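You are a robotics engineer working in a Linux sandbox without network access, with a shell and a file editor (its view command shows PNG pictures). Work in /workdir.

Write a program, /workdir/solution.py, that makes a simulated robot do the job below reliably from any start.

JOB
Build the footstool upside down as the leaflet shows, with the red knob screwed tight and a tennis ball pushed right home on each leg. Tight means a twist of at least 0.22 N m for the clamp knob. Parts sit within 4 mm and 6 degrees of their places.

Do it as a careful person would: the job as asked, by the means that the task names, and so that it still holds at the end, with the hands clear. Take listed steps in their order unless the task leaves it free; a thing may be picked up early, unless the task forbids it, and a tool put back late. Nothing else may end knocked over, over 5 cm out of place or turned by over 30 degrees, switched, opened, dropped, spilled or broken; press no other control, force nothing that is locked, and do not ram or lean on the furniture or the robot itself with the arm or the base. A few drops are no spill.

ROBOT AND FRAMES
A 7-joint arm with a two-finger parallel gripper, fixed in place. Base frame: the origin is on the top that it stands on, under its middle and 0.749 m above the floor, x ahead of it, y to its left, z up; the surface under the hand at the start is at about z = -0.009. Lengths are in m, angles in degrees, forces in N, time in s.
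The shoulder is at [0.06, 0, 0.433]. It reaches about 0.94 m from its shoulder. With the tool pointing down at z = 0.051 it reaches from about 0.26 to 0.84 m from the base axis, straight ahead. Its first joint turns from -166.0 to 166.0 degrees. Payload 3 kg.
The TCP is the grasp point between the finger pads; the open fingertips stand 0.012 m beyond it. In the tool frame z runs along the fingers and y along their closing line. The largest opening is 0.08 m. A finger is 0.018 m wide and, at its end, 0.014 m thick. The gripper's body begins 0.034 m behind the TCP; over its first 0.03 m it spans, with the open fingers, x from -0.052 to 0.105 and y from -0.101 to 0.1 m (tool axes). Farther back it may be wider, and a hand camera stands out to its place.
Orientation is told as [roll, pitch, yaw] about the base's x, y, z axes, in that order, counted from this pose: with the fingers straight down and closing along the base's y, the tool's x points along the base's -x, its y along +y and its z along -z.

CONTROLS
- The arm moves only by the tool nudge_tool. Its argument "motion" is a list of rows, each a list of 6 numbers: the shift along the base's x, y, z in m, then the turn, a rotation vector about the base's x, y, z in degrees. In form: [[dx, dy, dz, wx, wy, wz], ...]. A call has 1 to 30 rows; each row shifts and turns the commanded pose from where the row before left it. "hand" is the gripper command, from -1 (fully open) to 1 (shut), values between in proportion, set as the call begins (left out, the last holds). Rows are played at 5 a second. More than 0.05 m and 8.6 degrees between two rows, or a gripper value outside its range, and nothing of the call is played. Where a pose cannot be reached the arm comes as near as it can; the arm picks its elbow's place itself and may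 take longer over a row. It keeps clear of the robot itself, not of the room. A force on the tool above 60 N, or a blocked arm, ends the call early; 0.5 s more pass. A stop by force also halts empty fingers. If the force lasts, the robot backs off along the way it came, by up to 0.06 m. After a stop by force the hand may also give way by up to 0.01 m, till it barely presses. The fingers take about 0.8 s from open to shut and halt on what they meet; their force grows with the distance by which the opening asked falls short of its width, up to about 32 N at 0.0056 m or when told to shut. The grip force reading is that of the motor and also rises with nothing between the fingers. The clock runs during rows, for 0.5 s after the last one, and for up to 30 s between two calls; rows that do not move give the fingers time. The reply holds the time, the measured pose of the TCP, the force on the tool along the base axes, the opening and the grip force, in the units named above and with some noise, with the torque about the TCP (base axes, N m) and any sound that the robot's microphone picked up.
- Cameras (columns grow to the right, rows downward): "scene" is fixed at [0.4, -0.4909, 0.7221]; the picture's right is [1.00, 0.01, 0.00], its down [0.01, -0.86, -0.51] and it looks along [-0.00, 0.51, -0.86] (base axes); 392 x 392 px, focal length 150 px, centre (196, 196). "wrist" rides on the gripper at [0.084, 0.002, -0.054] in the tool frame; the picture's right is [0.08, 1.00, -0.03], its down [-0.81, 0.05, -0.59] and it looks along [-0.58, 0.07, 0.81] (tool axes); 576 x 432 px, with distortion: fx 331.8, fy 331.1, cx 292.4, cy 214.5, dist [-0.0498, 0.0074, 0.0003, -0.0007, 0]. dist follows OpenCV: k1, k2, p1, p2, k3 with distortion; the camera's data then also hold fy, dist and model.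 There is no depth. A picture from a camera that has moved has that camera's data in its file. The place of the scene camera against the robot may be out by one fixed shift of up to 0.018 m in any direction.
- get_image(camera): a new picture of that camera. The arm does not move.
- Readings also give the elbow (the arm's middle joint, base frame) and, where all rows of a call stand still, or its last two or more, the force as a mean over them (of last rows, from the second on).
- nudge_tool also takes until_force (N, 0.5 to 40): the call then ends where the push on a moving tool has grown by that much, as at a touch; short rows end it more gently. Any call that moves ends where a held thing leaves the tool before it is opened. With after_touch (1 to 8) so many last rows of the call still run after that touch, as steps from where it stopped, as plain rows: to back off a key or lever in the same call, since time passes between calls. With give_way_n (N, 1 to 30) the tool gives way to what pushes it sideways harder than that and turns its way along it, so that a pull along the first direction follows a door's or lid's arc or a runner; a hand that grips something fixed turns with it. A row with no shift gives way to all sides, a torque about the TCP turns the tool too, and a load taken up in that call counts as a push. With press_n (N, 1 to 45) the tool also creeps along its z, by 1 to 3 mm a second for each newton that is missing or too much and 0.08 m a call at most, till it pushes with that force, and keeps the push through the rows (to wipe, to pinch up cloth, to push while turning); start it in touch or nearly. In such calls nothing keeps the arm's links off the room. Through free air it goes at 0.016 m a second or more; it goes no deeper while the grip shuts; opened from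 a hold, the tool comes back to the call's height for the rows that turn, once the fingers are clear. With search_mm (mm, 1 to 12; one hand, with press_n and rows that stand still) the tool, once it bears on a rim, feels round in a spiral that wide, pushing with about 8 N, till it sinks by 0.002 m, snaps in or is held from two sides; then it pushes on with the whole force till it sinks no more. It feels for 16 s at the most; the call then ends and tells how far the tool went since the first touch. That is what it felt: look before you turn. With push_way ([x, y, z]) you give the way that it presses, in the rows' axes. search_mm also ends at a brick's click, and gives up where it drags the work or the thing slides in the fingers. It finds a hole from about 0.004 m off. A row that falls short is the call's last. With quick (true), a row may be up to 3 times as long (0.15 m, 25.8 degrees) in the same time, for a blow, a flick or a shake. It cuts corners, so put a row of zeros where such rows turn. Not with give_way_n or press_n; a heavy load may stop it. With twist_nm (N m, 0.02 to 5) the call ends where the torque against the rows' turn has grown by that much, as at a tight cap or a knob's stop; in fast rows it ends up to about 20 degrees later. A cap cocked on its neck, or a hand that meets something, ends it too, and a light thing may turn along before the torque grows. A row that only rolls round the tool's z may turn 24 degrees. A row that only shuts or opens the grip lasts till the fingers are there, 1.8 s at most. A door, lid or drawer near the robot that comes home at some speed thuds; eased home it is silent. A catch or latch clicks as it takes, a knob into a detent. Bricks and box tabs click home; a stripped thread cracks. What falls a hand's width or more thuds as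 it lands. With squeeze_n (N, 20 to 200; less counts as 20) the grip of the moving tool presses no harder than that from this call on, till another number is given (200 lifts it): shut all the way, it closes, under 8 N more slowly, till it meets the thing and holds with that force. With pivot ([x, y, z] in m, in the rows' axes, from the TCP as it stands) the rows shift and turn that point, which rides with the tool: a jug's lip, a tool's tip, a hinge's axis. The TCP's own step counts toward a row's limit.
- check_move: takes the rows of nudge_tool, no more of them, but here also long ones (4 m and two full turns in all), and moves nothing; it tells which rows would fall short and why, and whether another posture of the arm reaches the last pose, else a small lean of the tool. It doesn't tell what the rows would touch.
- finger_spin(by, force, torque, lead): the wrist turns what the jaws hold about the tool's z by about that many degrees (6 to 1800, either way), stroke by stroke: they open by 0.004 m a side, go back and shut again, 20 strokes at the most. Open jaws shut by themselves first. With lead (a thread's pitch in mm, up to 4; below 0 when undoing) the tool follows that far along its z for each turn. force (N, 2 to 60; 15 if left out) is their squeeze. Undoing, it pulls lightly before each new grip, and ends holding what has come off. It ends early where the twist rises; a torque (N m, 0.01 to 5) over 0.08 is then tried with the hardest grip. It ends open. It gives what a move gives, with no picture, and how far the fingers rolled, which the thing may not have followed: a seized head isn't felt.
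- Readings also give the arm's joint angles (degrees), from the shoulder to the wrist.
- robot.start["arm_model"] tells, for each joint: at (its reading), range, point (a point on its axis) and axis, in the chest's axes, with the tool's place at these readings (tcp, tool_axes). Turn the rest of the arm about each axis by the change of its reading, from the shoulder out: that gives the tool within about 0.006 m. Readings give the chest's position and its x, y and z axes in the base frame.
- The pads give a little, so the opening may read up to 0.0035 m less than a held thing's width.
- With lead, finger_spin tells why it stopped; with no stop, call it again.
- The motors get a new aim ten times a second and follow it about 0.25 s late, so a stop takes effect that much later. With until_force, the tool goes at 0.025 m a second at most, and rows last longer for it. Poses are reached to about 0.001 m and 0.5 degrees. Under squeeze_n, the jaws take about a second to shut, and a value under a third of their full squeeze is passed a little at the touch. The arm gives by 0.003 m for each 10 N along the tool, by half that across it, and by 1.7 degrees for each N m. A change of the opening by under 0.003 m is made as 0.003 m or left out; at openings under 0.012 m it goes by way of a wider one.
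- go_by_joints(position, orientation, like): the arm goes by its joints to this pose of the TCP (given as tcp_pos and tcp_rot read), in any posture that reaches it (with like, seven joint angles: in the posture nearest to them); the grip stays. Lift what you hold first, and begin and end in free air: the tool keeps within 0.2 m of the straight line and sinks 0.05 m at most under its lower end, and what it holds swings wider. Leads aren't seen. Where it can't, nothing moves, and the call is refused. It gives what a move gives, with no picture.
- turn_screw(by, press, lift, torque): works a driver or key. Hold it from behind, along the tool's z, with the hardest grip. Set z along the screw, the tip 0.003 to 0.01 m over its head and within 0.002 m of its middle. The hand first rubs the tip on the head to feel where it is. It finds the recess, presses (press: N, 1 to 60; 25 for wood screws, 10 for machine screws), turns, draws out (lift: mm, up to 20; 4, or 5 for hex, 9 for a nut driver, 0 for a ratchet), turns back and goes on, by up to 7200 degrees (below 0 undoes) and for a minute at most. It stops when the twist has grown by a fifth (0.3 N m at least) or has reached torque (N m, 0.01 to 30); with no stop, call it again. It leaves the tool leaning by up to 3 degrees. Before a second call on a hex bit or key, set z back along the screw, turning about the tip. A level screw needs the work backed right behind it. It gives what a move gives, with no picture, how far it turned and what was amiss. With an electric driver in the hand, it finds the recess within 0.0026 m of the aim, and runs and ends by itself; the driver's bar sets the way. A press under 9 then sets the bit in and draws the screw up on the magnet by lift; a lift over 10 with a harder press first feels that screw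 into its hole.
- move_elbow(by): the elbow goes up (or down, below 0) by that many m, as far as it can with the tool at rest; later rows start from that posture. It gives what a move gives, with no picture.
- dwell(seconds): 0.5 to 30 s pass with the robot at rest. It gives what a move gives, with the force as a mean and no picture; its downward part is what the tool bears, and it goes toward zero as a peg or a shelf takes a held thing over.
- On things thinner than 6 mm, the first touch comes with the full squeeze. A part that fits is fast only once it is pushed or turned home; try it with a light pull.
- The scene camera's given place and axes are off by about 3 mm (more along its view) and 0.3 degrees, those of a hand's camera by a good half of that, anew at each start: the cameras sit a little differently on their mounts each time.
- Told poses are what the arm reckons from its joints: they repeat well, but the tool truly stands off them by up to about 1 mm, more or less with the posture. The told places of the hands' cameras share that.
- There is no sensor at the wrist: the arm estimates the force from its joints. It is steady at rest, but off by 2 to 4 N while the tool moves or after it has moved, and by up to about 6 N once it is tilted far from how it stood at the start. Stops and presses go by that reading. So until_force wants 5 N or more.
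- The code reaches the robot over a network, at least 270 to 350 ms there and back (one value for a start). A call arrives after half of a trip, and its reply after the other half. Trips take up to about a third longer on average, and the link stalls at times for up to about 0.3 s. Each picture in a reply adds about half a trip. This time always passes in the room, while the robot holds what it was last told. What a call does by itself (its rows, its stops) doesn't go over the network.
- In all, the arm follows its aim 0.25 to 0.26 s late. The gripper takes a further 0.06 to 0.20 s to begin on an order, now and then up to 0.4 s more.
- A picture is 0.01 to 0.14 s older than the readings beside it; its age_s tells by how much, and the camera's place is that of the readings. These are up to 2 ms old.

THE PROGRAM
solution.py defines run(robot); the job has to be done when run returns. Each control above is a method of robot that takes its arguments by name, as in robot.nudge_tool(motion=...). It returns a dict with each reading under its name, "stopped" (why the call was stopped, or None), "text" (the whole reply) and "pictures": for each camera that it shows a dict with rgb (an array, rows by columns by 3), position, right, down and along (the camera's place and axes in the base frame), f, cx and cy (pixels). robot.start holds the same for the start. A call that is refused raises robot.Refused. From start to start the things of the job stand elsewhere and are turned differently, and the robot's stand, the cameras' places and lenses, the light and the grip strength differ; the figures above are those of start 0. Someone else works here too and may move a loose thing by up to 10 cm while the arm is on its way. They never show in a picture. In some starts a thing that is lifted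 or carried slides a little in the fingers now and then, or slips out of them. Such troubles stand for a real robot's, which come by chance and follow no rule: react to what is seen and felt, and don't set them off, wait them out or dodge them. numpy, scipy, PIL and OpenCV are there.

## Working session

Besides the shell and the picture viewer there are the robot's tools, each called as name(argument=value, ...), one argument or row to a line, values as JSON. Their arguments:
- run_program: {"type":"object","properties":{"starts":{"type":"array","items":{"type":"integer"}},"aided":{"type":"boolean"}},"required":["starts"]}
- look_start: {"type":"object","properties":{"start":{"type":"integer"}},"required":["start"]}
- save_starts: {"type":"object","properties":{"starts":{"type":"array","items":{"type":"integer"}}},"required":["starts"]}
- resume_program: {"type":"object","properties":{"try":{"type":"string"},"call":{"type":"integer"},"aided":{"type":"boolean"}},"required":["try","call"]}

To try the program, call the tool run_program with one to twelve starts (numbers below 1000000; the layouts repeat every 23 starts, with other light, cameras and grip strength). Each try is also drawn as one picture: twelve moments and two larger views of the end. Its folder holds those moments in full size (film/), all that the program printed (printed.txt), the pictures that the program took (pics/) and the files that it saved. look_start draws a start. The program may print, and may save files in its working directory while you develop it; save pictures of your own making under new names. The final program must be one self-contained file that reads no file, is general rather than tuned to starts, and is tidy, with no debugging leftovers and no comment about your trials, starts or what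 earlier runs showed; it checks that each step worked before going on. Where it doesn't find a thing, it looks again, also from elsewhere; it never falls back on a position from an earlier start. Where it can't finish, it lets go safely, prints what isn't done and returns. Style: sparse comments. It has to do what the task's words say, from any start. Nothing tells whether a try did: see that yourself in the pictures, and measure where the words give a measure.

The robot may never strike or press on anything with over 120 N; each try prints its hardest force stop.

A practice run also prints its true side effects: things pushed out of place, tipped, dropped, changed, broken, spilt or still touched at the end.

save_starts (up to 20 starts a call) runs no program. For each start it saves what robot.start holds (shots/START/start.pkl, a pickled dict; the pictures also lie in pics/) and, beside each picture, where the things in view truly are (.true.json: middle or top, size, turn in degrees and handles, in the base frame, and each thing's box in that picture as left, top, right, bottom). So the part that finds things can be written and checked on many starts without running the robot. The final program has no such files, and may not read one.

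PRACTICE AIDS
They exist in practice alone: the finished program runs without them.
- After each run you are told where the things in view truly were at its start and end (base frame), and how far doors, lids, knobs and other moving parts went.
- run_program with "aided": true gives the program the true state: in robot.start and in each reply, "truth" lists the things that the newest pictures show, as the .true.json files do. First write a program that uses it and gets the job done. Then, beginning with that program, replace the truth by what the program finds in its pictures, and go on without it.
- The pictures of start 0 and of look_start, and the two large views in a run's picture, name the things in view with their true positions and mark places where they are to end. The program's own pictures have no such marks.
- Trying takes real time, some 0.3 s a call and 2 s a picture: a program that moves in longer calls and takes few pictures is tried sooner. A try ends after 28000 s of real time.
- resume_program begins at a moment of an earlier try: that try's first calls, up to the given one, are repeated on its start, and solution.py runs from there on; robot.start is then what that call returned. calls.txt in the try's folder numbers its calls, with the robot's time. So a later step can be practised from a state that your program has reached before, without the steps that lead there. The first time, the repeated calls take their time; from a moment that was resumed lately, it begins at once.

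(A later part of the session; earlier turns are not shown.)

```bash
cd /workdir; sed -n 1030,1564p solution.py
```

```text
        views += self.look_round(np.median(balls, 0), 0.65)
        self.leaflet = find_leaflet(views, self.seat, np.median(balls, 0))
        self.gauge(views)
        self.holders = [Thing('cup' if t.kind == 'leg' else 'peg', at_height(t.p, self.table + TRAY_FLOOR))
                        for t in self.take_stock(views, self.seat.p, 0.55) if t.kind in ('leg', 'ball')]

    def above(self, point, rise, yaws=range(0, 360, 15)):
        """Takes the empty hand, as upright as it gets, to a place from where it can sink to the point."""
        yaws, pitches = combinations(yaws, [0, 5, -5, 10, -10, 20, -20, 30, 40])
        tools = self.seat.rot @ attitude(yaws, pitches)
        ways = np.tile([point + rise * UP, point], (len(tools), 1, 1))
        cost, q = postures(ways, tools, self.shape(), self.obstacles(), self.arm.q)
        cost += np.abs(pitches) / 3
        if not np.isfinite(cost.min()):
            raise Setback('the hand cannot get above the work')
        self.travel(q[cost.argmin()])
        self.arm.settle(ways[0, 0], tools[cost.argmin()])

    def gauge(self, views):
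        """Measures the seat, and with it the flaws of camera and arm, in pictures with the wrist turned."""
        arm = self.arm
        self.above(self.seat.place(UP * (ROD_TOP + 0.03)), 0.04)
        upright, close = arm.q.copy(), []
        for roll in (100, -45, -190):
            q = np.append(upright[:6], roll)
            if clearance(q, hand_shape(WIDE), self.obstacles()) > 0.01:
                self.travel(q)
                close.append(arm.view())
        self.seat = self.calibrate(self.seat, views + close)

    def track_seat(self, view):
        """Follows the seat in a new picture and tells whether that shows it."""
        screens = self.fixtures() + [self.in_hand()] if self.held else self.fixtures()
        for yaw in (0, -5, -10, -15, 5, -20, -25):
            seat = fit(replace(self.seat, rot=self.seat.rot @ turn(2, yaw)), [view], leeway(0.003, yaw=2), screens)
            if seat.support > 0.7 and len(view.outline(seat, screens)[0]) > 30:
                self.seat = seat
                return True
        return False

    def find_seat(self):
        """Looks for the seat round its last place; its sockets keep their numbers."""
        views = []
        for distance in (0.4, 0.45, 0.55, 0.6):
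            views.append(self.look(self.seat.middle, distance, views))
            fits = []
            for guess in [self.seat] + candidates('seat', views, self.seat.p, 0.2, self.table, self.seat.scale)[:3]:
                quarters = np.round(heading(guess.rot[:, 0] @ self.seat.rot) / 90)
                guess = replace(guess, rot=guess.rot @ turn(2, -90 * quarters))
                rot = guess.rot @ self.seat.rot.T
                built = [self.goal(*step).moved(rot, guess.p - rot @ self.seat.p) for step in self.placed]
                fits.append(fit(guess, views, leeway(yaw=5), built, reach=0.008))
            seat = best(fits)
            if len(views) > 1 and seat.support > 0.55:
                self.seat = seat
                return
        raise Setback('the seat is not to be seen')

    def find(self, kind):
        """A loose part of that kind as it lies now, and the views that show it. One that got lost comes first."""
        parts = [t for t in self.loose if t.kind == kind]
        parts.sort(key=lambda t: (t.support > 0, apart(t.p, SHOULDER) + len(self.missed(t))))
        place = parts[0].middle if parts else self.seat.middle

        def search(views, centre, radius):
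            found = self.take_stock(views, centre, radius + 0.09 * (kind == 'brace'), anyhow=kind)
            found = [t for t in found if t.kind == kind and all(apart(t.middle, p.middle) > 0.015 for p in parts[1:])]
            return sorted(found, key=lambda t: apart(t.middle, centre))

        for distance, count, radius in ((0.3, 2, 0.14), (0.45, 3, 0.3), (None, None, 0.75)):
            views = self.look_round(place, distance, count) if distance else self.sweep()
            for thing in search(views, place, radius)[:2]:
                if count == 2 and thing.tilt < 5 and apart(thing.middle, place) < 0.05:
                    return thing, views
                closer = self.look_round(thing.middle, 0.28, 3) + views[:count or 0]
                for confirmed in search(closer, thing.middle, 0.14):
                    return confirmed, closer
        self.loose = [t for t in self.loose if t not in parts[:1]]
        raise Setback(f'the {kind} is nowhere to be seen')

    def inspect(self, kind, index):
        """How far a part stands above its place on the stool. If it is not there, it counts as loose again."""
        for thorough in (False, True)[self.fallen:]:
            views = self.look_round(self.goal(kind, index).middle, 0.3, 3) if thorough else [self.arm.view()]
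            if not any(map(self.track_seat, views)):
                self.find_seat()
            goal = self.goal(kind, index)
            others = [self.seat] + [self.goal(*s) for s in self.placed if s not in ((kind, index), ('brace', 0))]
            freedom = leeway(0.001, 0.004, lean=1.5 * (kind == 'leg'), yaw=kind == 'brace')
            guesses = [replace(goal, p=goal.p + rise * UP) for rise in np.arange(0, PROUD[kind], 0.012)]
            seen = best(fit(guess, views, freedom, others, 0.008) for guess in (guesses if thorough else guesses[:1]))
            rise = seen.p[2] - goal.p[2]
            sure = seen.support > 0.45 if thorough else seen.support > 0.65 and apart(seen.p, goal.p) < 0.003
            if sure and -0.005 < rise < PROUD[kind]:
                return rise
        self.placed.remove((kind, index))
        self.fallen = False
        return self.lose(goal, 'is not in its place')

    # ---- taking a part

    def missed(self, thing):
        return [line for place, line in self.misses if apart(place, thing.middle) < 0.01]

    def plan_placing(self, held, index):
        """Cost and posture for holding a part above its entry, from where it can sink to its place."""
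        kind = held.kind
        if width_at(held, np.zeros(3)) == RING_WIDTH:  # held by a ring, the brace can swivel
            return np.inf, None
        goal = self.goal(kind, index, 0.0)
        tools = goal.rot @ turn(2, np.arange(0, 360, 90 if kind == 'brace' else 10)) @ held.rot.T
        heights = np.linspace(ENTRY[kind] + HOVER[kind], REST[kind], 3)
        ways = goal.place(np.outer(heights, UP)) - (tools @ held.p)[:, None]
        cost, q = postures(ways, tools, hand_shape(OPENING[kind]), self.obstacles(), self.arm.q)
        return cost.min(), q[cost.argmin()]

    def grips(self, thing, short, by_ring):
        """TCP places and tool axes with which the fingers get round a part, and how makeshift each grip is."""
        kind, lying = thing.kind, thing.tilt > 15
        frame, yaws, pitches = turn(2, heading(outward(thing.p))), np.arange(0, 360, 15), np.arange(-160, 161, 10)
        heights = [GRIP_HEIGHT[kind]]
        if by_ring:
            frame, yaws, pitches = thing.rot, np.arange(45, 360, 90), np.arange(-175, 180, 10)
            heights = [RING_HEIGHT / 2]
        elif kind == 'brace':
            frame, yaws, pitches = thing.rot, np.arange(0, 360, 90), np.arange(-12, 13, 3)
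        elif lying and kind != 'ball':
            frame = swing(UP, thing.axis) @ turn(2, heading(thing.axis))
            heights = [0.135, 0.115, 0.095, 0.065, 0.04, 0.015] if kind == 'leg' else [0.013]
        heights, yaws, pitches = combinations(heights, yaws, pitches)
        tools = frame @ attitude(yaws, pitches)
        rings = turn(2, yaws - 45 + 180 * (pitches < 0)) @ SOCKETS[0]
        tcp = thing.place(np.outer(heights, UP) + by_ring * rings) + short * unit(SHOULDER - thing.p)
        tcp -= (0.002 * (kind == 'ball') + 0.006 * by_ring) * tools[:, :, 2]
        lowest = thing.hull[:, 2].min() + depth(fingertips(OPENING[kind]), tools)
        lowest += TRAY_WALL * (kind == 'knob' and not lying)
        lift = np.maximum(lowest - tcp[:, 2], 0) * (kind != 'brace' or by_ring)
        tcp[:, 2] += lift
        ok = (lift < 0.007) & (between(tools[:, :, 2], -UP) < 66)
        ok &= np.abs(tools[:, :, 1] @ thing.axis) < 0.85
        ok &= body_clearance(tcp, tools, [ground(self.table + 0.008), *solids(thing)]) > 0
        return tcp[ok], tools[ok], 11000 * short + by_ring * (5 + 500 * (thing.hull[:, 2].max() - tcp[ok, 2]))

    def plan_grip(self, thing, index):
        """Posture before the approach, TCP place and tool axes of the best grip."""
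        kind = thing.kind
        styles = [(0, False), (0.005, False), (0.009, False)] + [(0, True)] * (kind == 'brace')
        tcp, tools, makeshift = map(np.concatenate, zip(*(self.grips(thing, *style) for style in styles)))
        back = tools[:, :, 2] * (0.08 if kind == 'ball' else 0.06)
        ways = np.stack([tcp - back, tcp - back / 2, tcp, tcp + 0.06 * UP], 1)
        cost, q = postures(ways, tools, hand_shape(OPENING[kind]), self.obstacles(-0.02, thing), self.arm.q)
        axes = thing.axis @ tools
        cost += between(axes, -UP) * np.where(axes[:, 0] < 0, 0.5, 0.3) * (3 if kind == 'brace' else 1)
        cost += makeshift + 200 * np.abs(tools[:, 2, 1]) ** 3
        cost += sum(20 * (tools[:, :, 1] @ line) ** 2 for line in self.missed(thing))
        judged = np.zeros(len(cost), bool)
        while np.isfinite(cost).any():
            i = cost.argmin()
            if judged[i]:
                return q[i], tcp[i], tools[i]
            alike = ~judged & (between(axes, axes[i]) < 2) & (norm(tcp - tcp[i]) < 0.015)
            cost[alike] += min(self.plan_placing(thing.moved(tools[i].T, -tcp[i] @ tools[i]), index)[0], 70)
            judged |= alike
        self.misses.append((thing.middle, UP))
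        if apart(thing.p, SHOULDER) > 0.8:
            self.draw_tray(thing)
        raise Setback(f'the {kind} cannot be gripped where it is')

    def drag(self, grip, shift):
        """Slides what it finds at that grip point over the table."""
        arm = self.arm
        self.above(grip, 0.08)
        arm.open(0.055)
        arm.move(grip, step=0.005, until_force=8)
        arm.shut(20)
        caught = arm.gap > 0.008
        if caught:
            arm.move(arm.tcp + shift, step=0.003)
        arm.open(0.055)
        arm.rise(0.08)
        return caught

    def draw_tray(self, thing):
        """Draws the tray of a part that is out of reach a little nearer, by an empty peg."""
        near = [t for t in self.holders + self.loose if apart(t.p, thing.p) < 0.2]
        shift = -0.025 * outward(thing.p)
        for peg in sorted(near, key=lambda t: apart(t.p, SHOULDER)):
            empty = peg.kind == 'peg' and all(apart(peg.p, t.p) > 0.04 for t in self.loose)
            if empty and self.drag(peg.p + UP * (FINGERTIP + 0.003), shift):
                for t in near:
                    t.p = t.p + shift
                return

    def make_room(self):
        """Slides the seat a little outward if the arm cannot stand upright over its middle."""
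        lack = min(0.33 - apart(self.seat.p, SHOULDER), 0.048)
        if lack > 0.012:
            veers = np.arange(-45, 46, 5)
            shifts = turn(2, veers) @ outward(self.seat.p) * (lack / np.cos(np.radians(veers)))[:, None]
            beyond = {'leaflet': -0.025, 'brace': 0.035, 'cup': 0.02, 'peg': 0.05}  # where foot or tray really ends
            room = [distance(self.seat.p + shifts) - beyond.get(t.kind, 0)
                    for t in [self.leaflet] + self.loose + self.holders for distance in solids(t)]
            shift = shifts[np.argmax(np.min(room, 0) - 0.2 * norm(shifts))]
            socket = max(self.seat.place(SOCKETS + UP * (SOCKET_RIM - 0.01)), key=lambda p: dot(p, shift))
            if self.drag(socket, shift):
                self.seat = replace(self.seat, p=self.seat.p + shift)
            self.find_seat()
            if apart(self.seat.p, SHOULDER) < 0.305:
                raise Setback('the seat is still too near')

    def seize(self, thing, views, index):
        arm, kind = self.arm, thing.kind
        q, tcp, tool = self.plan_grip(thing, index)
        self.misses.append((thing.middle, tool[:, 1]))
        arm.open(OPENING[kind])
        self.travel(q)
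        others = [t for t in self.fixtures() + self.loose + self.holders if t is not thing]
        lean = 3 * (thing.tilt > 5 and kind != 'ball')
        views.append(arm.view())
        fine = fit(thing, views, leeway(0.005, 0.002, lean, yaw=3 if kind == 'brace' else lean), others)
        if fit(fine, views[-1:], leeway(0.0007, 0.0007), others, reach=0.002).support < 0.4:
            if len(self.missed(thing)) == 1:
                raise Setback(f'the {kind} has been moved')
            fine = thing
        tcp = fine.place((tcp - thing.p) @ thing.rot / thing.scale)
        if kind == 'brace':
            tool = fine.rot @ thing.rot.T @ tool
        ahead = tool[:, 2]
        arm.settle(tcp - ahead * dot(tcp - arm.tcp, ahead), tool)
        touched = arm.move(tcp + 0.002 * (kind == 'brace') * ahead, tool, step=0.004, until_force=8)
        if dot(tcp - arm.tcp, ahead) > {'leg': 0.012, 'ball': 0.009}.get(kind, 0.006):
            raise Setback(f'something is in the way of the fingers at the {kind}')
        if touched and kind != 'brace':
            arm.rise(0.0015)
        arm.shut(SQUEEZE[kind])
        if abs(arm.gap - width_at(fine, tcp) * thing.scale) > 0.004:
            arm.open(OPENING[kind])
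            raise Setback(f'the fingers missed the {kind}')
        self.loose.remove(thing)
        self.misses.pop()
        self.held = between_pads(fine.moved(arm.tool.T, -arm.tcp @ arm.tool))

    def fetch(self, kind, index):
        """Picks up a part of that kind and returns it as it lay."""
        self.arm.open(WIDE)
        thing, views = self.find(kind)
        self.seize(thing, views, index)
        if kind in ('brace', 'knob') and thing.tilt < 3 and thing.p[2] < self.table + 2 * TRAY_FLOOR:
            self.clearings.append(thing.p)
        self.lift()
        return thing

    def lift(self):
        """Lifts the gripped part. If the jaws close up meanwhile it is sliding out, and is set back at once."""
        arm, gap = self.arm, self.arm.gap
        arm.rise(0.065, step=0.01)
        self.check_grip()
        if arm.gap < 0.97 * gap:
            arm.rise(-0.065, step=0.005, until_force=6)
            thing = self.in_hand()
            self.let_go()
            self.lose(thing, 'was sliding out of the fingers')

    def put_down(self):
        """Sets the held part down on a clear spot, as nearly upright as the hand allows."""
        arm, held = self.arm, self.held
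        spots = self.seat.place(circle(0.1, SEAT_TOP, 4)) if held.kind == 'leg' else np.array(self.clearings)
        if not len(spots):
            spots = at_height(arm.tcp, self.table)[None]
        if held.kind == 'brace':
            spots = np.vstack([spots, spots - 0.04 * outward(spots)])
        which, yaws, pitches = combinations(np.arange(len(spots)), np.arange(0, 360, 20), np.arange(-100, 91, 10))
        tools = attitude(yaws, pitches + np.degrees(np.arctan2(held.axis[0], -held.axis[2])) % 10)
        tcp = spots[which] - tools @ held.middle
        tcp[:, 2] = spots[which, 2] + depth(np.vstack([held.hull, fingertips(arm.gap)]), tools)
        ok = body_clearance(tcp, tools, [ground(self.table + 0.008)]) > 0
        tcp, tools = tcp[ok], tools[ok]
        ways = np.stack([tcp + 0.05 * UP, tcp + 0.004 * UP, tcp - 0.05 * tools[:, :, 2]], 1)
        cost, q = postures(ways, tools, hand_shape(OPENING[held.kind], held), self.obstacles(-0.02), arm.q)
        tilt = between(tools @ held.axis, UP)
        if held.kind == 'leg':  # one that would not stand is laid flat
            tilt = np.minimum(tilt, 10 + np.abs(tilt - 90))
        i = np.argmin(cost + tilt + 100 * (apart(tcp, SHOULDER) - 0.5) ** 2)
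        if not np.isfinite(cost[i]):
            raise Setback(f'there is no room to set the {held.kind} down')
        self.travel(q[i])
        arm.move(tcp[i] - 0.008 * UP, tools[i], step=0.0025, until_force=6)
        self.check_grip()
        self.loose.insert(0, replace(self.in_hand(), support=0.0))
        self.let_go()
        arm.move(ways[i, 2], step=0.01)

    # ---- fitting a part

    def bring(self, index):
        for trusting in (False, True):
            cost, q = self.plan_placing(self.held, index)
            if not np.isfinite(cost):
                raise Setback(f'the {self.held.kind} cannot be brought to its place')
            self.travel(q)
            before = self.seat
            if not self.track_seat(self.arm.view()) and not trusting:
                self.find_seat()
            elif apart(before.p, self.seat.p) < 0.01:
                return

    def line_up(self, index, offset):
        """Holds the part upright just above its entry, shifted across and along the closing line."""
        arm, thing = self.arm, self.in_hand()
        goal = self.goal(thing.kind, index, ENTRY[thing.kind] + HOVER[thing.kind] - 0.015)
        tool = swing(thing.axis, UP) @ arm.tool
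        if thing.kind == 'brace':
            tool = turn(2, 45 - (heading(thing.rot[:, 0] @ goal.rot) + 45) % 90) @ tool
        tcp = goal.p - tool @ self.held.p + np.dot(offset, [np.cross(tool[:, 1], UP), tool[:, 1]])
        if tcp[2] > arm.tcp[2]:
            arm.rise(tcp[2] - arm.tcp[2] + 0.003, step=0.01)
        arm.settle(tcp, tool)
        self.check_grip()

    def sink(self, index):
        """Lowers the part till it bears on something and tells whether that is where it should."""
        arm, kind = self.arm, self.held.kind

        def short():
            self.check_grip()
            return self.in_hand().p[2] - self.goal(kind, index, REST[kind]).p[2]

        for _ in range(5):
            before = short()
            if not arm.rise(-before - 0.008, step=0.0025, until_force=8) and short() < -0.0065:
                raise Setback(f'the {kind} found nothing to bear on')
            if short() > SLACK[kind] or kind == 'knob':
                arm.press(12)
            if not SLACK[kind] < short() < before - 0.002:
                break
        return short() <= SLACK[kind]

    def sound(self, index):
        """Feels whether and how far the held leg has slid down, by standing it beside its socket."""
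        arm, floor = self.arm, self.goal('leg', index).p[2]
        self.line_up(index, (0, np.copysign(0.034, dot(self.seat.p - arm.tcp, arm.tool[:, 1]))))
        arm.rise(floor - self.in_hand().p[2], step=0.0025, until_force=6)
        self.check_grip()
        slide = self.in_hand().p[2] - floor
        self.held.p -= slide * UP @ arm.tool
        return slide > 0.005

    def let_go(self):
        self.arm.open(OPENING[self.held.kind])
        self.held = None

    def withdraw(self):
        self.arm.move(at_height(self.arm.tcp, max(self.table + 0.25, self.arm.tcp[2] + 0.03)))

    def insert(self, kind, index):
        """Takes a part, turning it upright first if need be, and slides it to its place."""
        for regrips in range(4):
            lying = not self.held and self.fetch(kind, index).tilt > 15
            slanting = not regrips and between(self.held.axis, -UP) > 15
            awkward = {'knob': lying or slanting, 'leg': lying and norm(self.held.p) < LEG_SHOULDER}.get(kind)
            if not awkward and np.isfinite(self.plan_placing(self.held, index)[0]):
                break
            self.put_down()
        else:
            raise Setback(f'the {kind} cannot be turned upright')
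        self.bring(index)
        if kind == 'knob' and self.setbacks < 2:
            if fit(self.in_hand(), [self.arm.view()], leeway(0.0005, 0.0005), reach=0.002).support < 0.6:
                self.put_down()
                raise Setback('the knob has shifted in the fingers')
        self.arm.snapped = False
        offsets = [(0, 0), (4, 0), (-4, 0), (0, 3), (0, -3), (8, 0), (-8, 0)]
        for offset in {'leg': offsets[:1] * 2, 'knob': offsets[:5]}.get(kind, offsets):
            self.line_up(index, np.array(offset) / 1000)
            if self.sink(index):
                self.let_go()
                self.placed.append((kind, index))
                self.withdraw()
                return
            if kind == 'leg' and not self.sound(index):  # each miss tips a leg further, so it is gripped afresh
                break
        self.line_up(index, (0, 0))
        self.put_down()
        raise Setback(f'the {kind} did not go on')

    def take_off(self, kind, index):
        """A part that fell into its place may have jammed, so it is taken off to be fitted properly."""
        self.arm.open(WIDE)
        thing = self.goal(kind, index, HOME[kind] + max(self.inspect(kind, index), 0))
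        self.placed.remove((kind, index))
        self.loose.append(thing)
        try:
            self.seize(thing, [], index)
        except Setback:
            self.placed.append((kind, index))
            self.loose.remove(thing)
            raise
        self.fallen = False
        self.arm.rise(ENTRY[kind] + HOVER[kind] - HOME[kind], step=0.005)
        self.check_grip()

    def spin_knob(self):
        """Runs the knob down by its top, where the hand can turn above the legs, till three strokes in a row stall."""
        arm, stalls = self.arm, 0
        height = UP * (self.seat.scale * LEG_TOP - PALM + 0.003)
        arm.open(OPENING['knob'])
        self.above(self.seat.p + height, 0.06, heading(outward(self.seat.p) @ self.seat.rot) + np.arange(0, 91, 15))
        upright = swing(arm.tool[:, 2], -UP) @ arm.tool
        for _ in range(45):
            arm.settle(self.seat.p + height, turn(2, 60) @ upright)
            arm.shut(20)
            stopped = arm.move(arm.aim[0], turn(2, -60) @ upright, turn_step=8, twist_nm=0.18)
            stalls = stalls + 1 if stopped and turned(upright, arm.tool)[2] > 30 else 0
            arm.open(OPENING['knob'])
            if stalls == 3 or not self.track_seat(arm.view()):
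                break
        self.withdraw()

    def tighten(self, squeeze, least):
        """Short strokes between the legs, till two have taken a twist of `least`. Returns the twist that two took."""
        arm, twists, before = self.arm, [], self.seat.rot
        yaw = 90 * round((heading(outward(self.seat.p) @ self.seat.rot) + 45) / 90) + 12
        self.above(self.seat.place(UP * (LEG_TOP - PALM + 0.01)), 0.06, [yaw])
        for _ in range(7):
            arm.settle(self.goal('knob', 0).place(UP * GRIP_HEIGHT['knob']), self.seat.rot @ attitude(yaw, 0))
            twists.append(self.stroke(squeeze, press=14 if norm(turned(before, self.seat.rot)) > 3 else 8))
            proven = sorted(twists + [0])[-2]
            free = len(twists) > 2 and max(twists) < FREE_TWIST
            if proven > least or free or not self.track_seat(arm.view()):
                break
        self.withdraw()
        return proven

    def stroke(self, squeeze, press):
        """Turns the knob a little, pressing down so that the seat stays, and returns the twist that this took."""
        arm, twists, idle = self.arm, [], self.arm.twist
        stopped = arm.shut(squeeze)
        while not stopped and len(twists) < 8 and abs(arm.gap - GRIP_WIDTH['knob']) < 0.005:
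            stopped = arm.call('nudge_tool', arm.aim, motion=[[0, 0, 0, 0, 0, -3]], press_n=press)
            twists.append(arm.twist)
        arm.open(OPENING['knob'])
        if len(twists) < 8:
            raise Setback('the fingers have no steady hold on the knob')
        return np.mean(twists[1:]) - (idle + arm.twist) / 2

    def screw_knob(self):
        """A hard grip on the stiff stool makes the arm shudder, so the squeeze grows only as needed."""
        squeeze, least = 30, 0.32
        for _ in range(9):
            self.spin_knob()
            twist = self.tighten(squeeze, least) if self.inspect('knob', 0) < 0.004 else 0
            if twist > least:
                print(f'The knob is tight at {twist:.2f} N m.')
                return
            if twist > FREE_TWIST:
                squeeze, least = min(squeeze + 2.5, 38), max(least - 0.015, 0.24)
        raise Setback('the knob does not get tight')

    def press_ball(self, index):
        """Pushes on the ball with shut fingers, harder and harder, till it snaps home."""
        arm = self.arm
        top = self.goal('ball', index).place(UP * BALL_RADIUS)
        arm.shut(20)
        if between(arm.tool[:, 2], -UP) > 5 or apart(arm.tcp, top) > 0.02:
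            self.above(top + FINGERTIP * UP, 0.06)
        corner = np.array([np.clip(-0.05 * arm.tool[2, 0], -0.008, 0.008), 0, FINGERTIP])
        tcp = top - arm.tool @ corner
        arm.settle(at_height(tcp, arm.tcp[2]), arm.tool)
        arm.move(tcp - 0.004 * UP, step=0.004, until_force=8)
        for push in [0.001] + [0.006] * 12:
            if arm.load > (15 if arm.snapped else 50) or arm.rise(-min(push, (56 - arm.load) / 3500), step=0.003):
                break
        self.withdraw()
        if self.inspect('ball', index) > 0.003 and not arm.snapped:
            raise Setback('the ball is not home')

    def fit_part(self, kind, index):
        if self.fallen and self.setbacks < 5:
            self.take_off(kind, index)
        if (kind, index) not in self.placed:
            self.insert(kind, index)
        self.inspect(kind, index)
        self.fallen = False
        if kind == 'knob':
            self.screw_knob()
        if kind == 'ball':
            self.press_ball(index)
        self.done.append((kind, index))

    # ---- the whole job

    def persist(self, tries, action, *arguments):
        """Tries an action again after each setback and tells whether it worked in the end."""
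        self.setbacks = 0
        while self.setbacks < tries:
            try:
                action(*arguments)
                return True
            except (Setback, ValueError) as setback:
                self.setbacks += 1
                print(f'Setback: {setback}.')
                with suppress(Setback):
                    self.back_off()
        return False

    def back_off(self):
        arm = self.arm
        if self.held:
            self.withdraw()
            self.check_grip()
        else:
            arm.move(arm.tcp + 0.06 * unit(0.3 * UP - arm.tool[:, 2]))

    def stand_clear(self):
        if self.held:
            with suppress(Setback):
                self.put_down()
        if self.held:
            self.arm.move(at_height(self.arm.tcp, self.table), step=0.01, until_force=6)
            self.let_go()
        self.withdraw()

    def build(self):
        if self.persist(3, self.survey):
            self.persist(2, self.make_room)
            for step in STEPS:
                if not self.persist(8, self.fit_part, *step):
                    break
        self.persist(2, self.stand_clear)
        left = [f'{kind} {index + 1}' if kind in ('leg', 'ball') else kind for kind, index in STEPS[len(self.done):]]
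        print(f'Not done: {", ".join(left)}.' if left else 'The footstool is built.')


def run(robot):
    Job(robot).build()
```

View /workdir/runs/079_start1087/film.png

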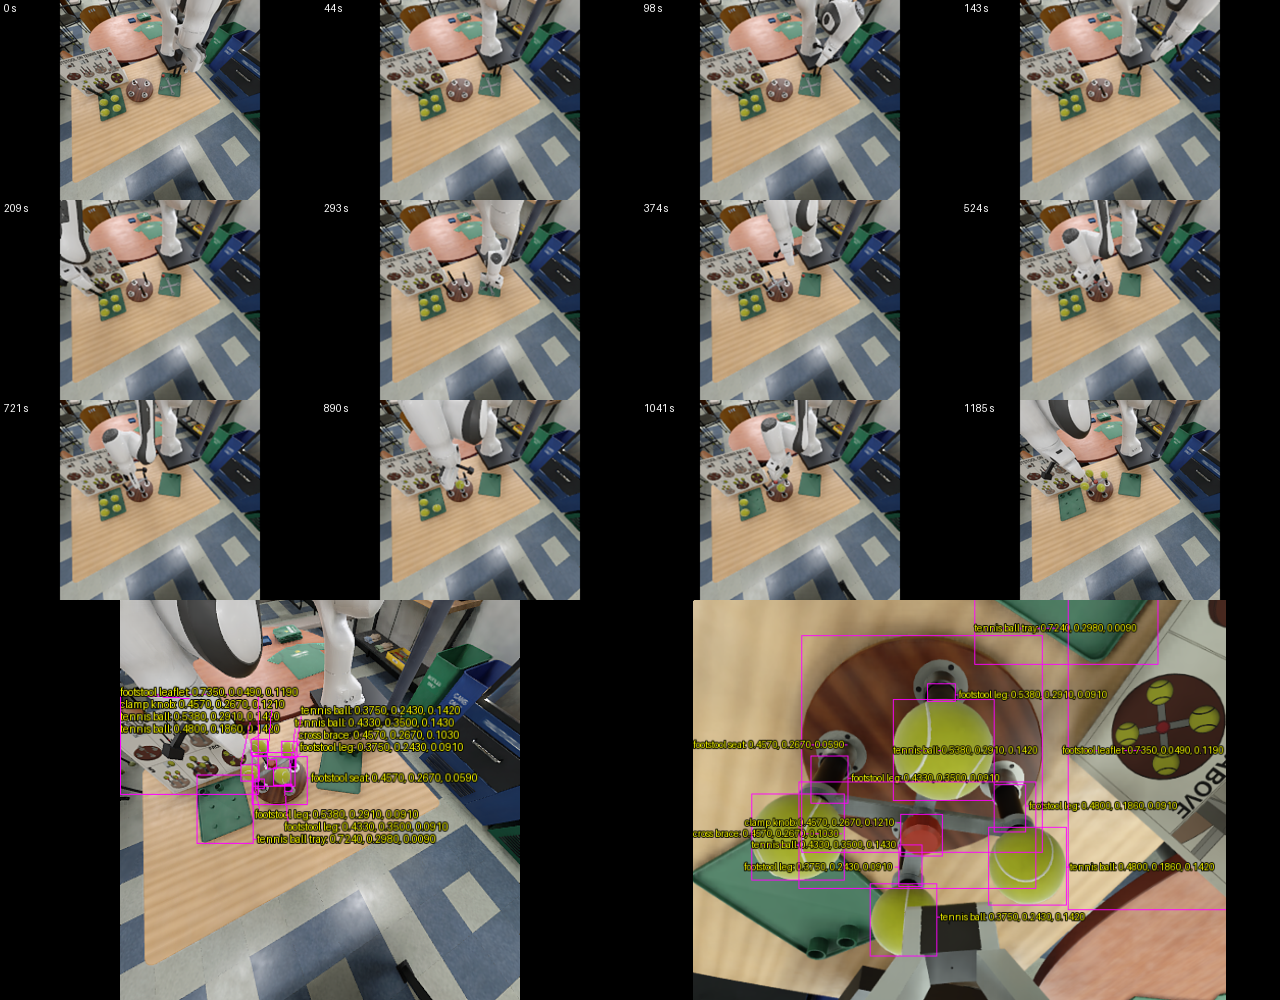

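```bash
cd /workdir; wc -l runs/079_start1087/calls.txt; head -3 runs/079_start1087/calls.txt | cut -c1-300; grep -n -i "snap" runs/079_start1087/calls.txt | cut -c1-200; tail -190 runs/079_start1087/calls.txt | cut -c1-150 | head -130
```

```text
548 runs/079_start1087/calls.txt
1 0.2 s get_image
2 2.0 s nudge_tool
3 4.7 s go_by_joints
359 798.6 s nudge_tool
360 799.6 s nudge_tool
361 800.6 s nudge_tool
362 801.6 s nudge_tool
363 802.6 s nudge_tool
364 803.6 s nudge_tool
365 804.6 s nudge_tool
366 805.6 s nudge_tool
367 806.6 s nudge_tool
368 808.7 s nudge_tool
369 810.7 s nudge_tool
370 811.9 s nudge_tool
371 813.9 s go_by_joints
372 814.2 s get_image
373 818.1 s go_by_joints
374 818.4 s get_image
375 825.5 s go_by_joints
376 825.8 s get_image
377 831.9 s nudge_tool
378 834.7 s nudge_tool
379 836.9 s nudge_tool
380 838.8 s nudge_tool
381 840.1 s go_by_joints
382 844.3 s nudge_tool
383 845.5 s nudge_tool
384 845.8 s get_image
385 847.1 s nudge_tool
386 850.1 s nudge_tool
387 852.5 s nudge_tool
388 853.8 s nudge_tool
389 856.2 s nudge_tool
390 857.6 s nudge_tool
391 858.6 s nudge_tool
392 861.7 s nudge_tool
393 864.1 s nudge_tool
394 866.3 s nudge_tool
395 867.9 s nudge_tool
396 868.2 s get_image
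397 870.3 s go_by_joints
398 870.6 s get_image
399 874.3 s go_by_joints
400 874.6 s get_image
401 881.4 s go_by_joints
402 881.7 s get_image
403 888.3 s nudge_tool
404 890.2 s go_by_joints
405 891.2 s nudge_tool
406 893.3 s nudge_tool
407 894.3 s nudge_tool
408 895.7 s nudge_tool
409 897.1 s nudge_tool
410 898.5 s nudge_tool
411 899.7 s nudge_tool
412 900.9 s nudge_tool
413 901.2 s get_image
414 903.3 s go_by_joints
415 903.6 s get_image
416 907.7 s go_by_joints
417 908.0 s get_image
418 912.1 s go_by_joints
419 912.4 s get_image
420 914.8 s nudge_tool
421 915.1 s get_image
422 919.5 s go_by_joints
423 919.8 s get_image
424 923.9 s go_by_joints
425 924.2 s get_image
426 931.1 s go_by_joints
427 931.4 s get_image
428 933.3 s nudge_tool
429 935.2 s go_by_joints
430 936.2 s nudge_tool
431 938.5 s nudge_tool
432 939.5 s nudge_tool
433 940.9 s nudge_tool
434 942.3 s nudge_tool
435 943.8 s nudge_tool
436 945.0 s nudge_tool
437 946.0 s nudge_tool
438 947.2 s nudge_tool
439 947.5 s get_image
440 951.5 s go_by_joints
441 951.8 s get_image
442 955.9 s go_by_joints
443 956.1 s get_image
444 963.0 s go_by_joints
445 963.3 s get_image
446 965.5 s nudge_tool
447 965.8 s get_image
448 968.4 s go_by_joints
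449 968.7 s get_image
450 976.1 s go_by_joints
451 976.4 s get_image
452 981.0 s go_by_joints
453 981.3 s get_image
454 983.1 s nudge_tool
455 984.9 s go_by_joints
456 985.9 s nudge_tool
457 988.4 s nudge_tool
458 989.4 s nudge_tool
459 990.8 s nudge_tool
460 992.2 s nudge_tool
461 993.6 s nudge_tool
462 994.8 s nudge_tool
463 996.0 s nudge_tool
464 996.3 s get_image
465 998.5 s nudge_tool
466 1000.9 s go_by_joints
467 1001.1 s get_image
468 1004.9 s go_by_joints
469 1005.2 s get_image
470 1012.3 s go_by_joints
471 1012.6 s get_image
472 1017.9 s nudge_tool
473 1020.7 s nudge_tool
474 1022.9 s nudge_tool
475 1025.0 s nudge_tool
476 1028.2 s nudge_tool
477 1031.2 s nudge_tool
478 1031.5 s get_image
479 1032.8 s nudge_tool
480 1039.6 s nudge_tool
481 1041.0 s nudge_tool
482 1043.0 s nudge_tool
483 1043.3 s get_image
484 1049.5 s nudge_tool
485 1050.5 s nudge_tool
486 1054.9 s nudge_tool
487 1055.9 s nudge_tool
488 1057.3 s nudge_tool
```

```bash
cd /workdir; cat dev/mk.py; cat dev/debug.py | head -80
```

```text
import lib,sys
s=open('/workdir/dev/built.py').read()
if 'final' not in sys.argv:
    res=next((a for a in sys.argv[1:] if ':' in a),None)
    s+=f'''

def run(robot):
    import sys; sys.path.insert(0,'/workdir/dev'); import debug
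    class M: pass
    m=M(); m.__dict__=globals()
    debug.wrap(m,robot,globals().get('main'),{res!r})
'''
    for f in sys.argv[1:]:
        if ':' not in f: s+=open(f).read()
open('/workdir/solution.py','w').write(s)
"""dev only: wraps the built program with logging"""
import pickle,traceback,time,numpy as np
def wrap(B,robot,main=None,resume=None):
    np.set_printoptions(precision=1,suppress=True,linewidth=200)
    f=open('log.txt','w'); state=dict(truth=robot.start.get('truth',[]),n=0); views=[]
    def log(*a): print(*a,file=f,flush=True)
    def short(v):
        if isinstance(v,list) and v and isinstance(v[0],list): return f'{len(v)}x{np.sum(v,0)*[1e3,1e3,1e3,1,1,1]}'
        return np.round(v,3).tolist()
    class R:
        Refused=robot.Refused; start=robot.start
        def __getattr__(s,name):
            def call(**k):
                r=getattr(robot,name)(**k); state['n']+=1
                if 'truth' in r: state['truth']=r['truth']
                if name!='get_image':
                    ex={a:b for a,b in r.items() if a not in ('t','tcp_pos','tcp_rot','wrist_force','wrist_torque','finger_gap','grasp_force','stopped','text','pictures','truth','joint angles','elbow','chest position','chest axes','arm_model') and 'allow' not in a and 'stopped' not in a and 'mean' not in a and 'stops so' not in a}
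                    arg=np.round(k['like']).astype(int) if 'like' in k else ' '.join(f'{a[:5]}={short(b)}' for a,b in k.items() if a!='push_way')
                    log(f"  #{state['n']} {name[:5]}",arg,'->',f"t{r['t']:.0f}",np.array(r['tcp_pos'])*1e3,np.array(r['tcp_rot']),'F',np.array(r['wrist_force']),'Tz',r['wrist_torque'][2],'gap',round(r['finger_gap']*1e3,1),(r['stopped'] or '').replace('the force on the tool ','').replace('stopped in ','').replace('changed by as much as was asked','touch')[:45].split('touch')[0],str(list(ex.values()))[:110] if ex else '',np.round(r['joint angles']).astype(int) if name in('finger_spin','move_elbow') or state.get('q') else '')
                return r
            return call
    def kind(t): return t['name'].split()[-1]
    def true(th):
        T=[t for t in state['truth'] if kind(t)==th.kind]
        if not T: return 'no truth'
        mid=th.place([0,0,.066]) if th.kind=='seat' else th.middle+(th.kind=='ball')*.0013*th.axis
        t=min(T,key=lambda t:np.linalg.norm(t['centre']-mid)); e=(mid-t['centre'])*1e3
        return f"err {e} tool {e@job.arm.tool} tilt {th.tilt:.1f}/{t['tilt']} yaw {B.heading(th.rot[:,0]):.1f}/{t['yaw']}"
    def desc(t): return f"{t.kind} {t.p*1e3} s{t.support:.2f} {true(t)}"
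    def hook(cls,name,after=None,before=None):
        old=getattr(cls,name)
        def new(s,*a,**k):
            if before: before(s,*a)
            r=old(s,*a,**k)
            if after: after(s,r,*a)
            return r
        setattr(cls,name,new)
    old=B.View.__init__
    def vinit(s,picture,tcp,tool,gap,q,mount):
        old(s,picture,tcp,tool,gap,q,mount); s.n=state['n']; s.i=len(views)
        views.append(dict(n=s.n,args=({k:v for k,v in picture.items() if k!='rgb'},tcp,tool,gap),q=q,truth=state['truth'],held=job.held.__dict__.copy() if state.get('job') and job.held else None))
        log(f'  #{s.n} view {s.i}')
    B.View.__init__=vinit
    stocks=[]
    def stock(s,r,V,c,rad,*a):
        stocks.append(dict(views=[v.i for v in V],centre=c,radius=rad,seat=s.seat.__dict__.copy(),done=list(s.placed)))
        for t in r: log(' FOUND',desc(t))
    hook(B.Job,'take_stock',stock)
    hook(B.Job,'calibrate',lambda s,r,*a:log(' CAL',desc(r),f'k {r.scale:.3f}',s.arm.flaws*1e3))
    hook(B.Job,'bring',lambda s,r,*a:log(' HELD',desc(s.in_hand()),'rel',s.held.p*1e3))
    hook(B.Job,'inspect',lambda s,r,*a:log(' INSPECT',*a,round(r*1e3,1)))
    hook(B.Job,'put_down',None,lambda s,*a:log('PUTDOWN',s.held.kind))
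    hook(B.Job,'fetch',lambda s,r,*a:log(' GOT',desc(r),'rel pitch',round(np.degrees(np.arctan2(s.held.axis[0],-s.held.axis[2]))),s.held.p*1e3),lambda s,*a:save())
    hook(B.Job,'track_seat',lambda s,r,*a:log(' SEAT',r,desc(s.seat)))
    hook(B.Job,'find_seat',lambda s,r,*a:log(' FINDSEAT',desc(s.seat)))
    hook(B.Job,'sink',lambda s,r,*a:r or log(' STUCK',desc(s.in_hand())))
    def lf(s,*a):
        T=[t for v in views for t in v['truth'] if 'leaflet' in t['name']]
        log(' LEAFLET',s.leaflet.p*1e3,f'{s.leaflet.support:.2f}',T and ((s.leaflet.p-T[0]['centre'])[:2]*1e3,round((B.heading(s.leaflet.rot[:,0])-T[0]['yaw']+180)%360-180)))
    hook(B.Job,'tighten',lambda s,r,*a:log('TIGHT',r,state.pop('tw',None)))
    hook(B.Job,'stroke',lambda s,r,*a:state.setdefault('tw',[]).append(round(float(r),2)))
    hook(B.Job,'gauge',None,lf)
    hook(B.Job,'let_go',None,lambda s,*a:log(' LETGO',desc(s.in_hand())))
    saves={}
    def pack(v):
        if isinstance(v,B.Thing): return ('T',{k:np.copy(x) if isinstance(x,np.ndarray) else x for k,x in v.__dict__.items()})
        return [pack(x) for x in v] if isinstance(v,list) else v
    def unpack(v):
        if isinstance(v,tuple) and isinstance(v[0],str) and v[0]=='T': return B.Thing(**v[1])
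        return [unpack(x) for x in v] if isinstance(v,list) else v
    def save(): saves[state['n']]=dict({k:pack(v) for k,v in job.__dict__.items() if k not in('arm','log','state','desc')},mount=job.arm.flaws.copy())
    hook(B.Job,'fit_part',None,lambda s,*a:(save(),log('STEP',*a,f"at #{state['n']} cpu {time.process_time():.0f}")))
    def pr(*a): save(); log('PRINT',*a)
    B.print=pr
    job=B.Job(R()); state['job']=1; job.log=log; job.state=state; job.desc=desc
    if resume:
        name,n=resume.split(':'); S=pickle.load(open(f'/workdir/runs/{name}/data.pkl','rb'))['saves']; S=dict(S[max(k for k in S if k<=int(n))]); state['n']=int(n)
        m=S.pop('mount'); job.arm.flaws[:len(m)]=m; job.__dict__.update({k:unpack(v) for k,v in S.items()}); B.Job.survey=B.Job.make_room=lambda s:None
        fp=B.Job.fit_part; B.Job.fit_part=lambda s,*a:a in s.done or fp(s,*a)
    try: (main or B.Job.build)(job)
```

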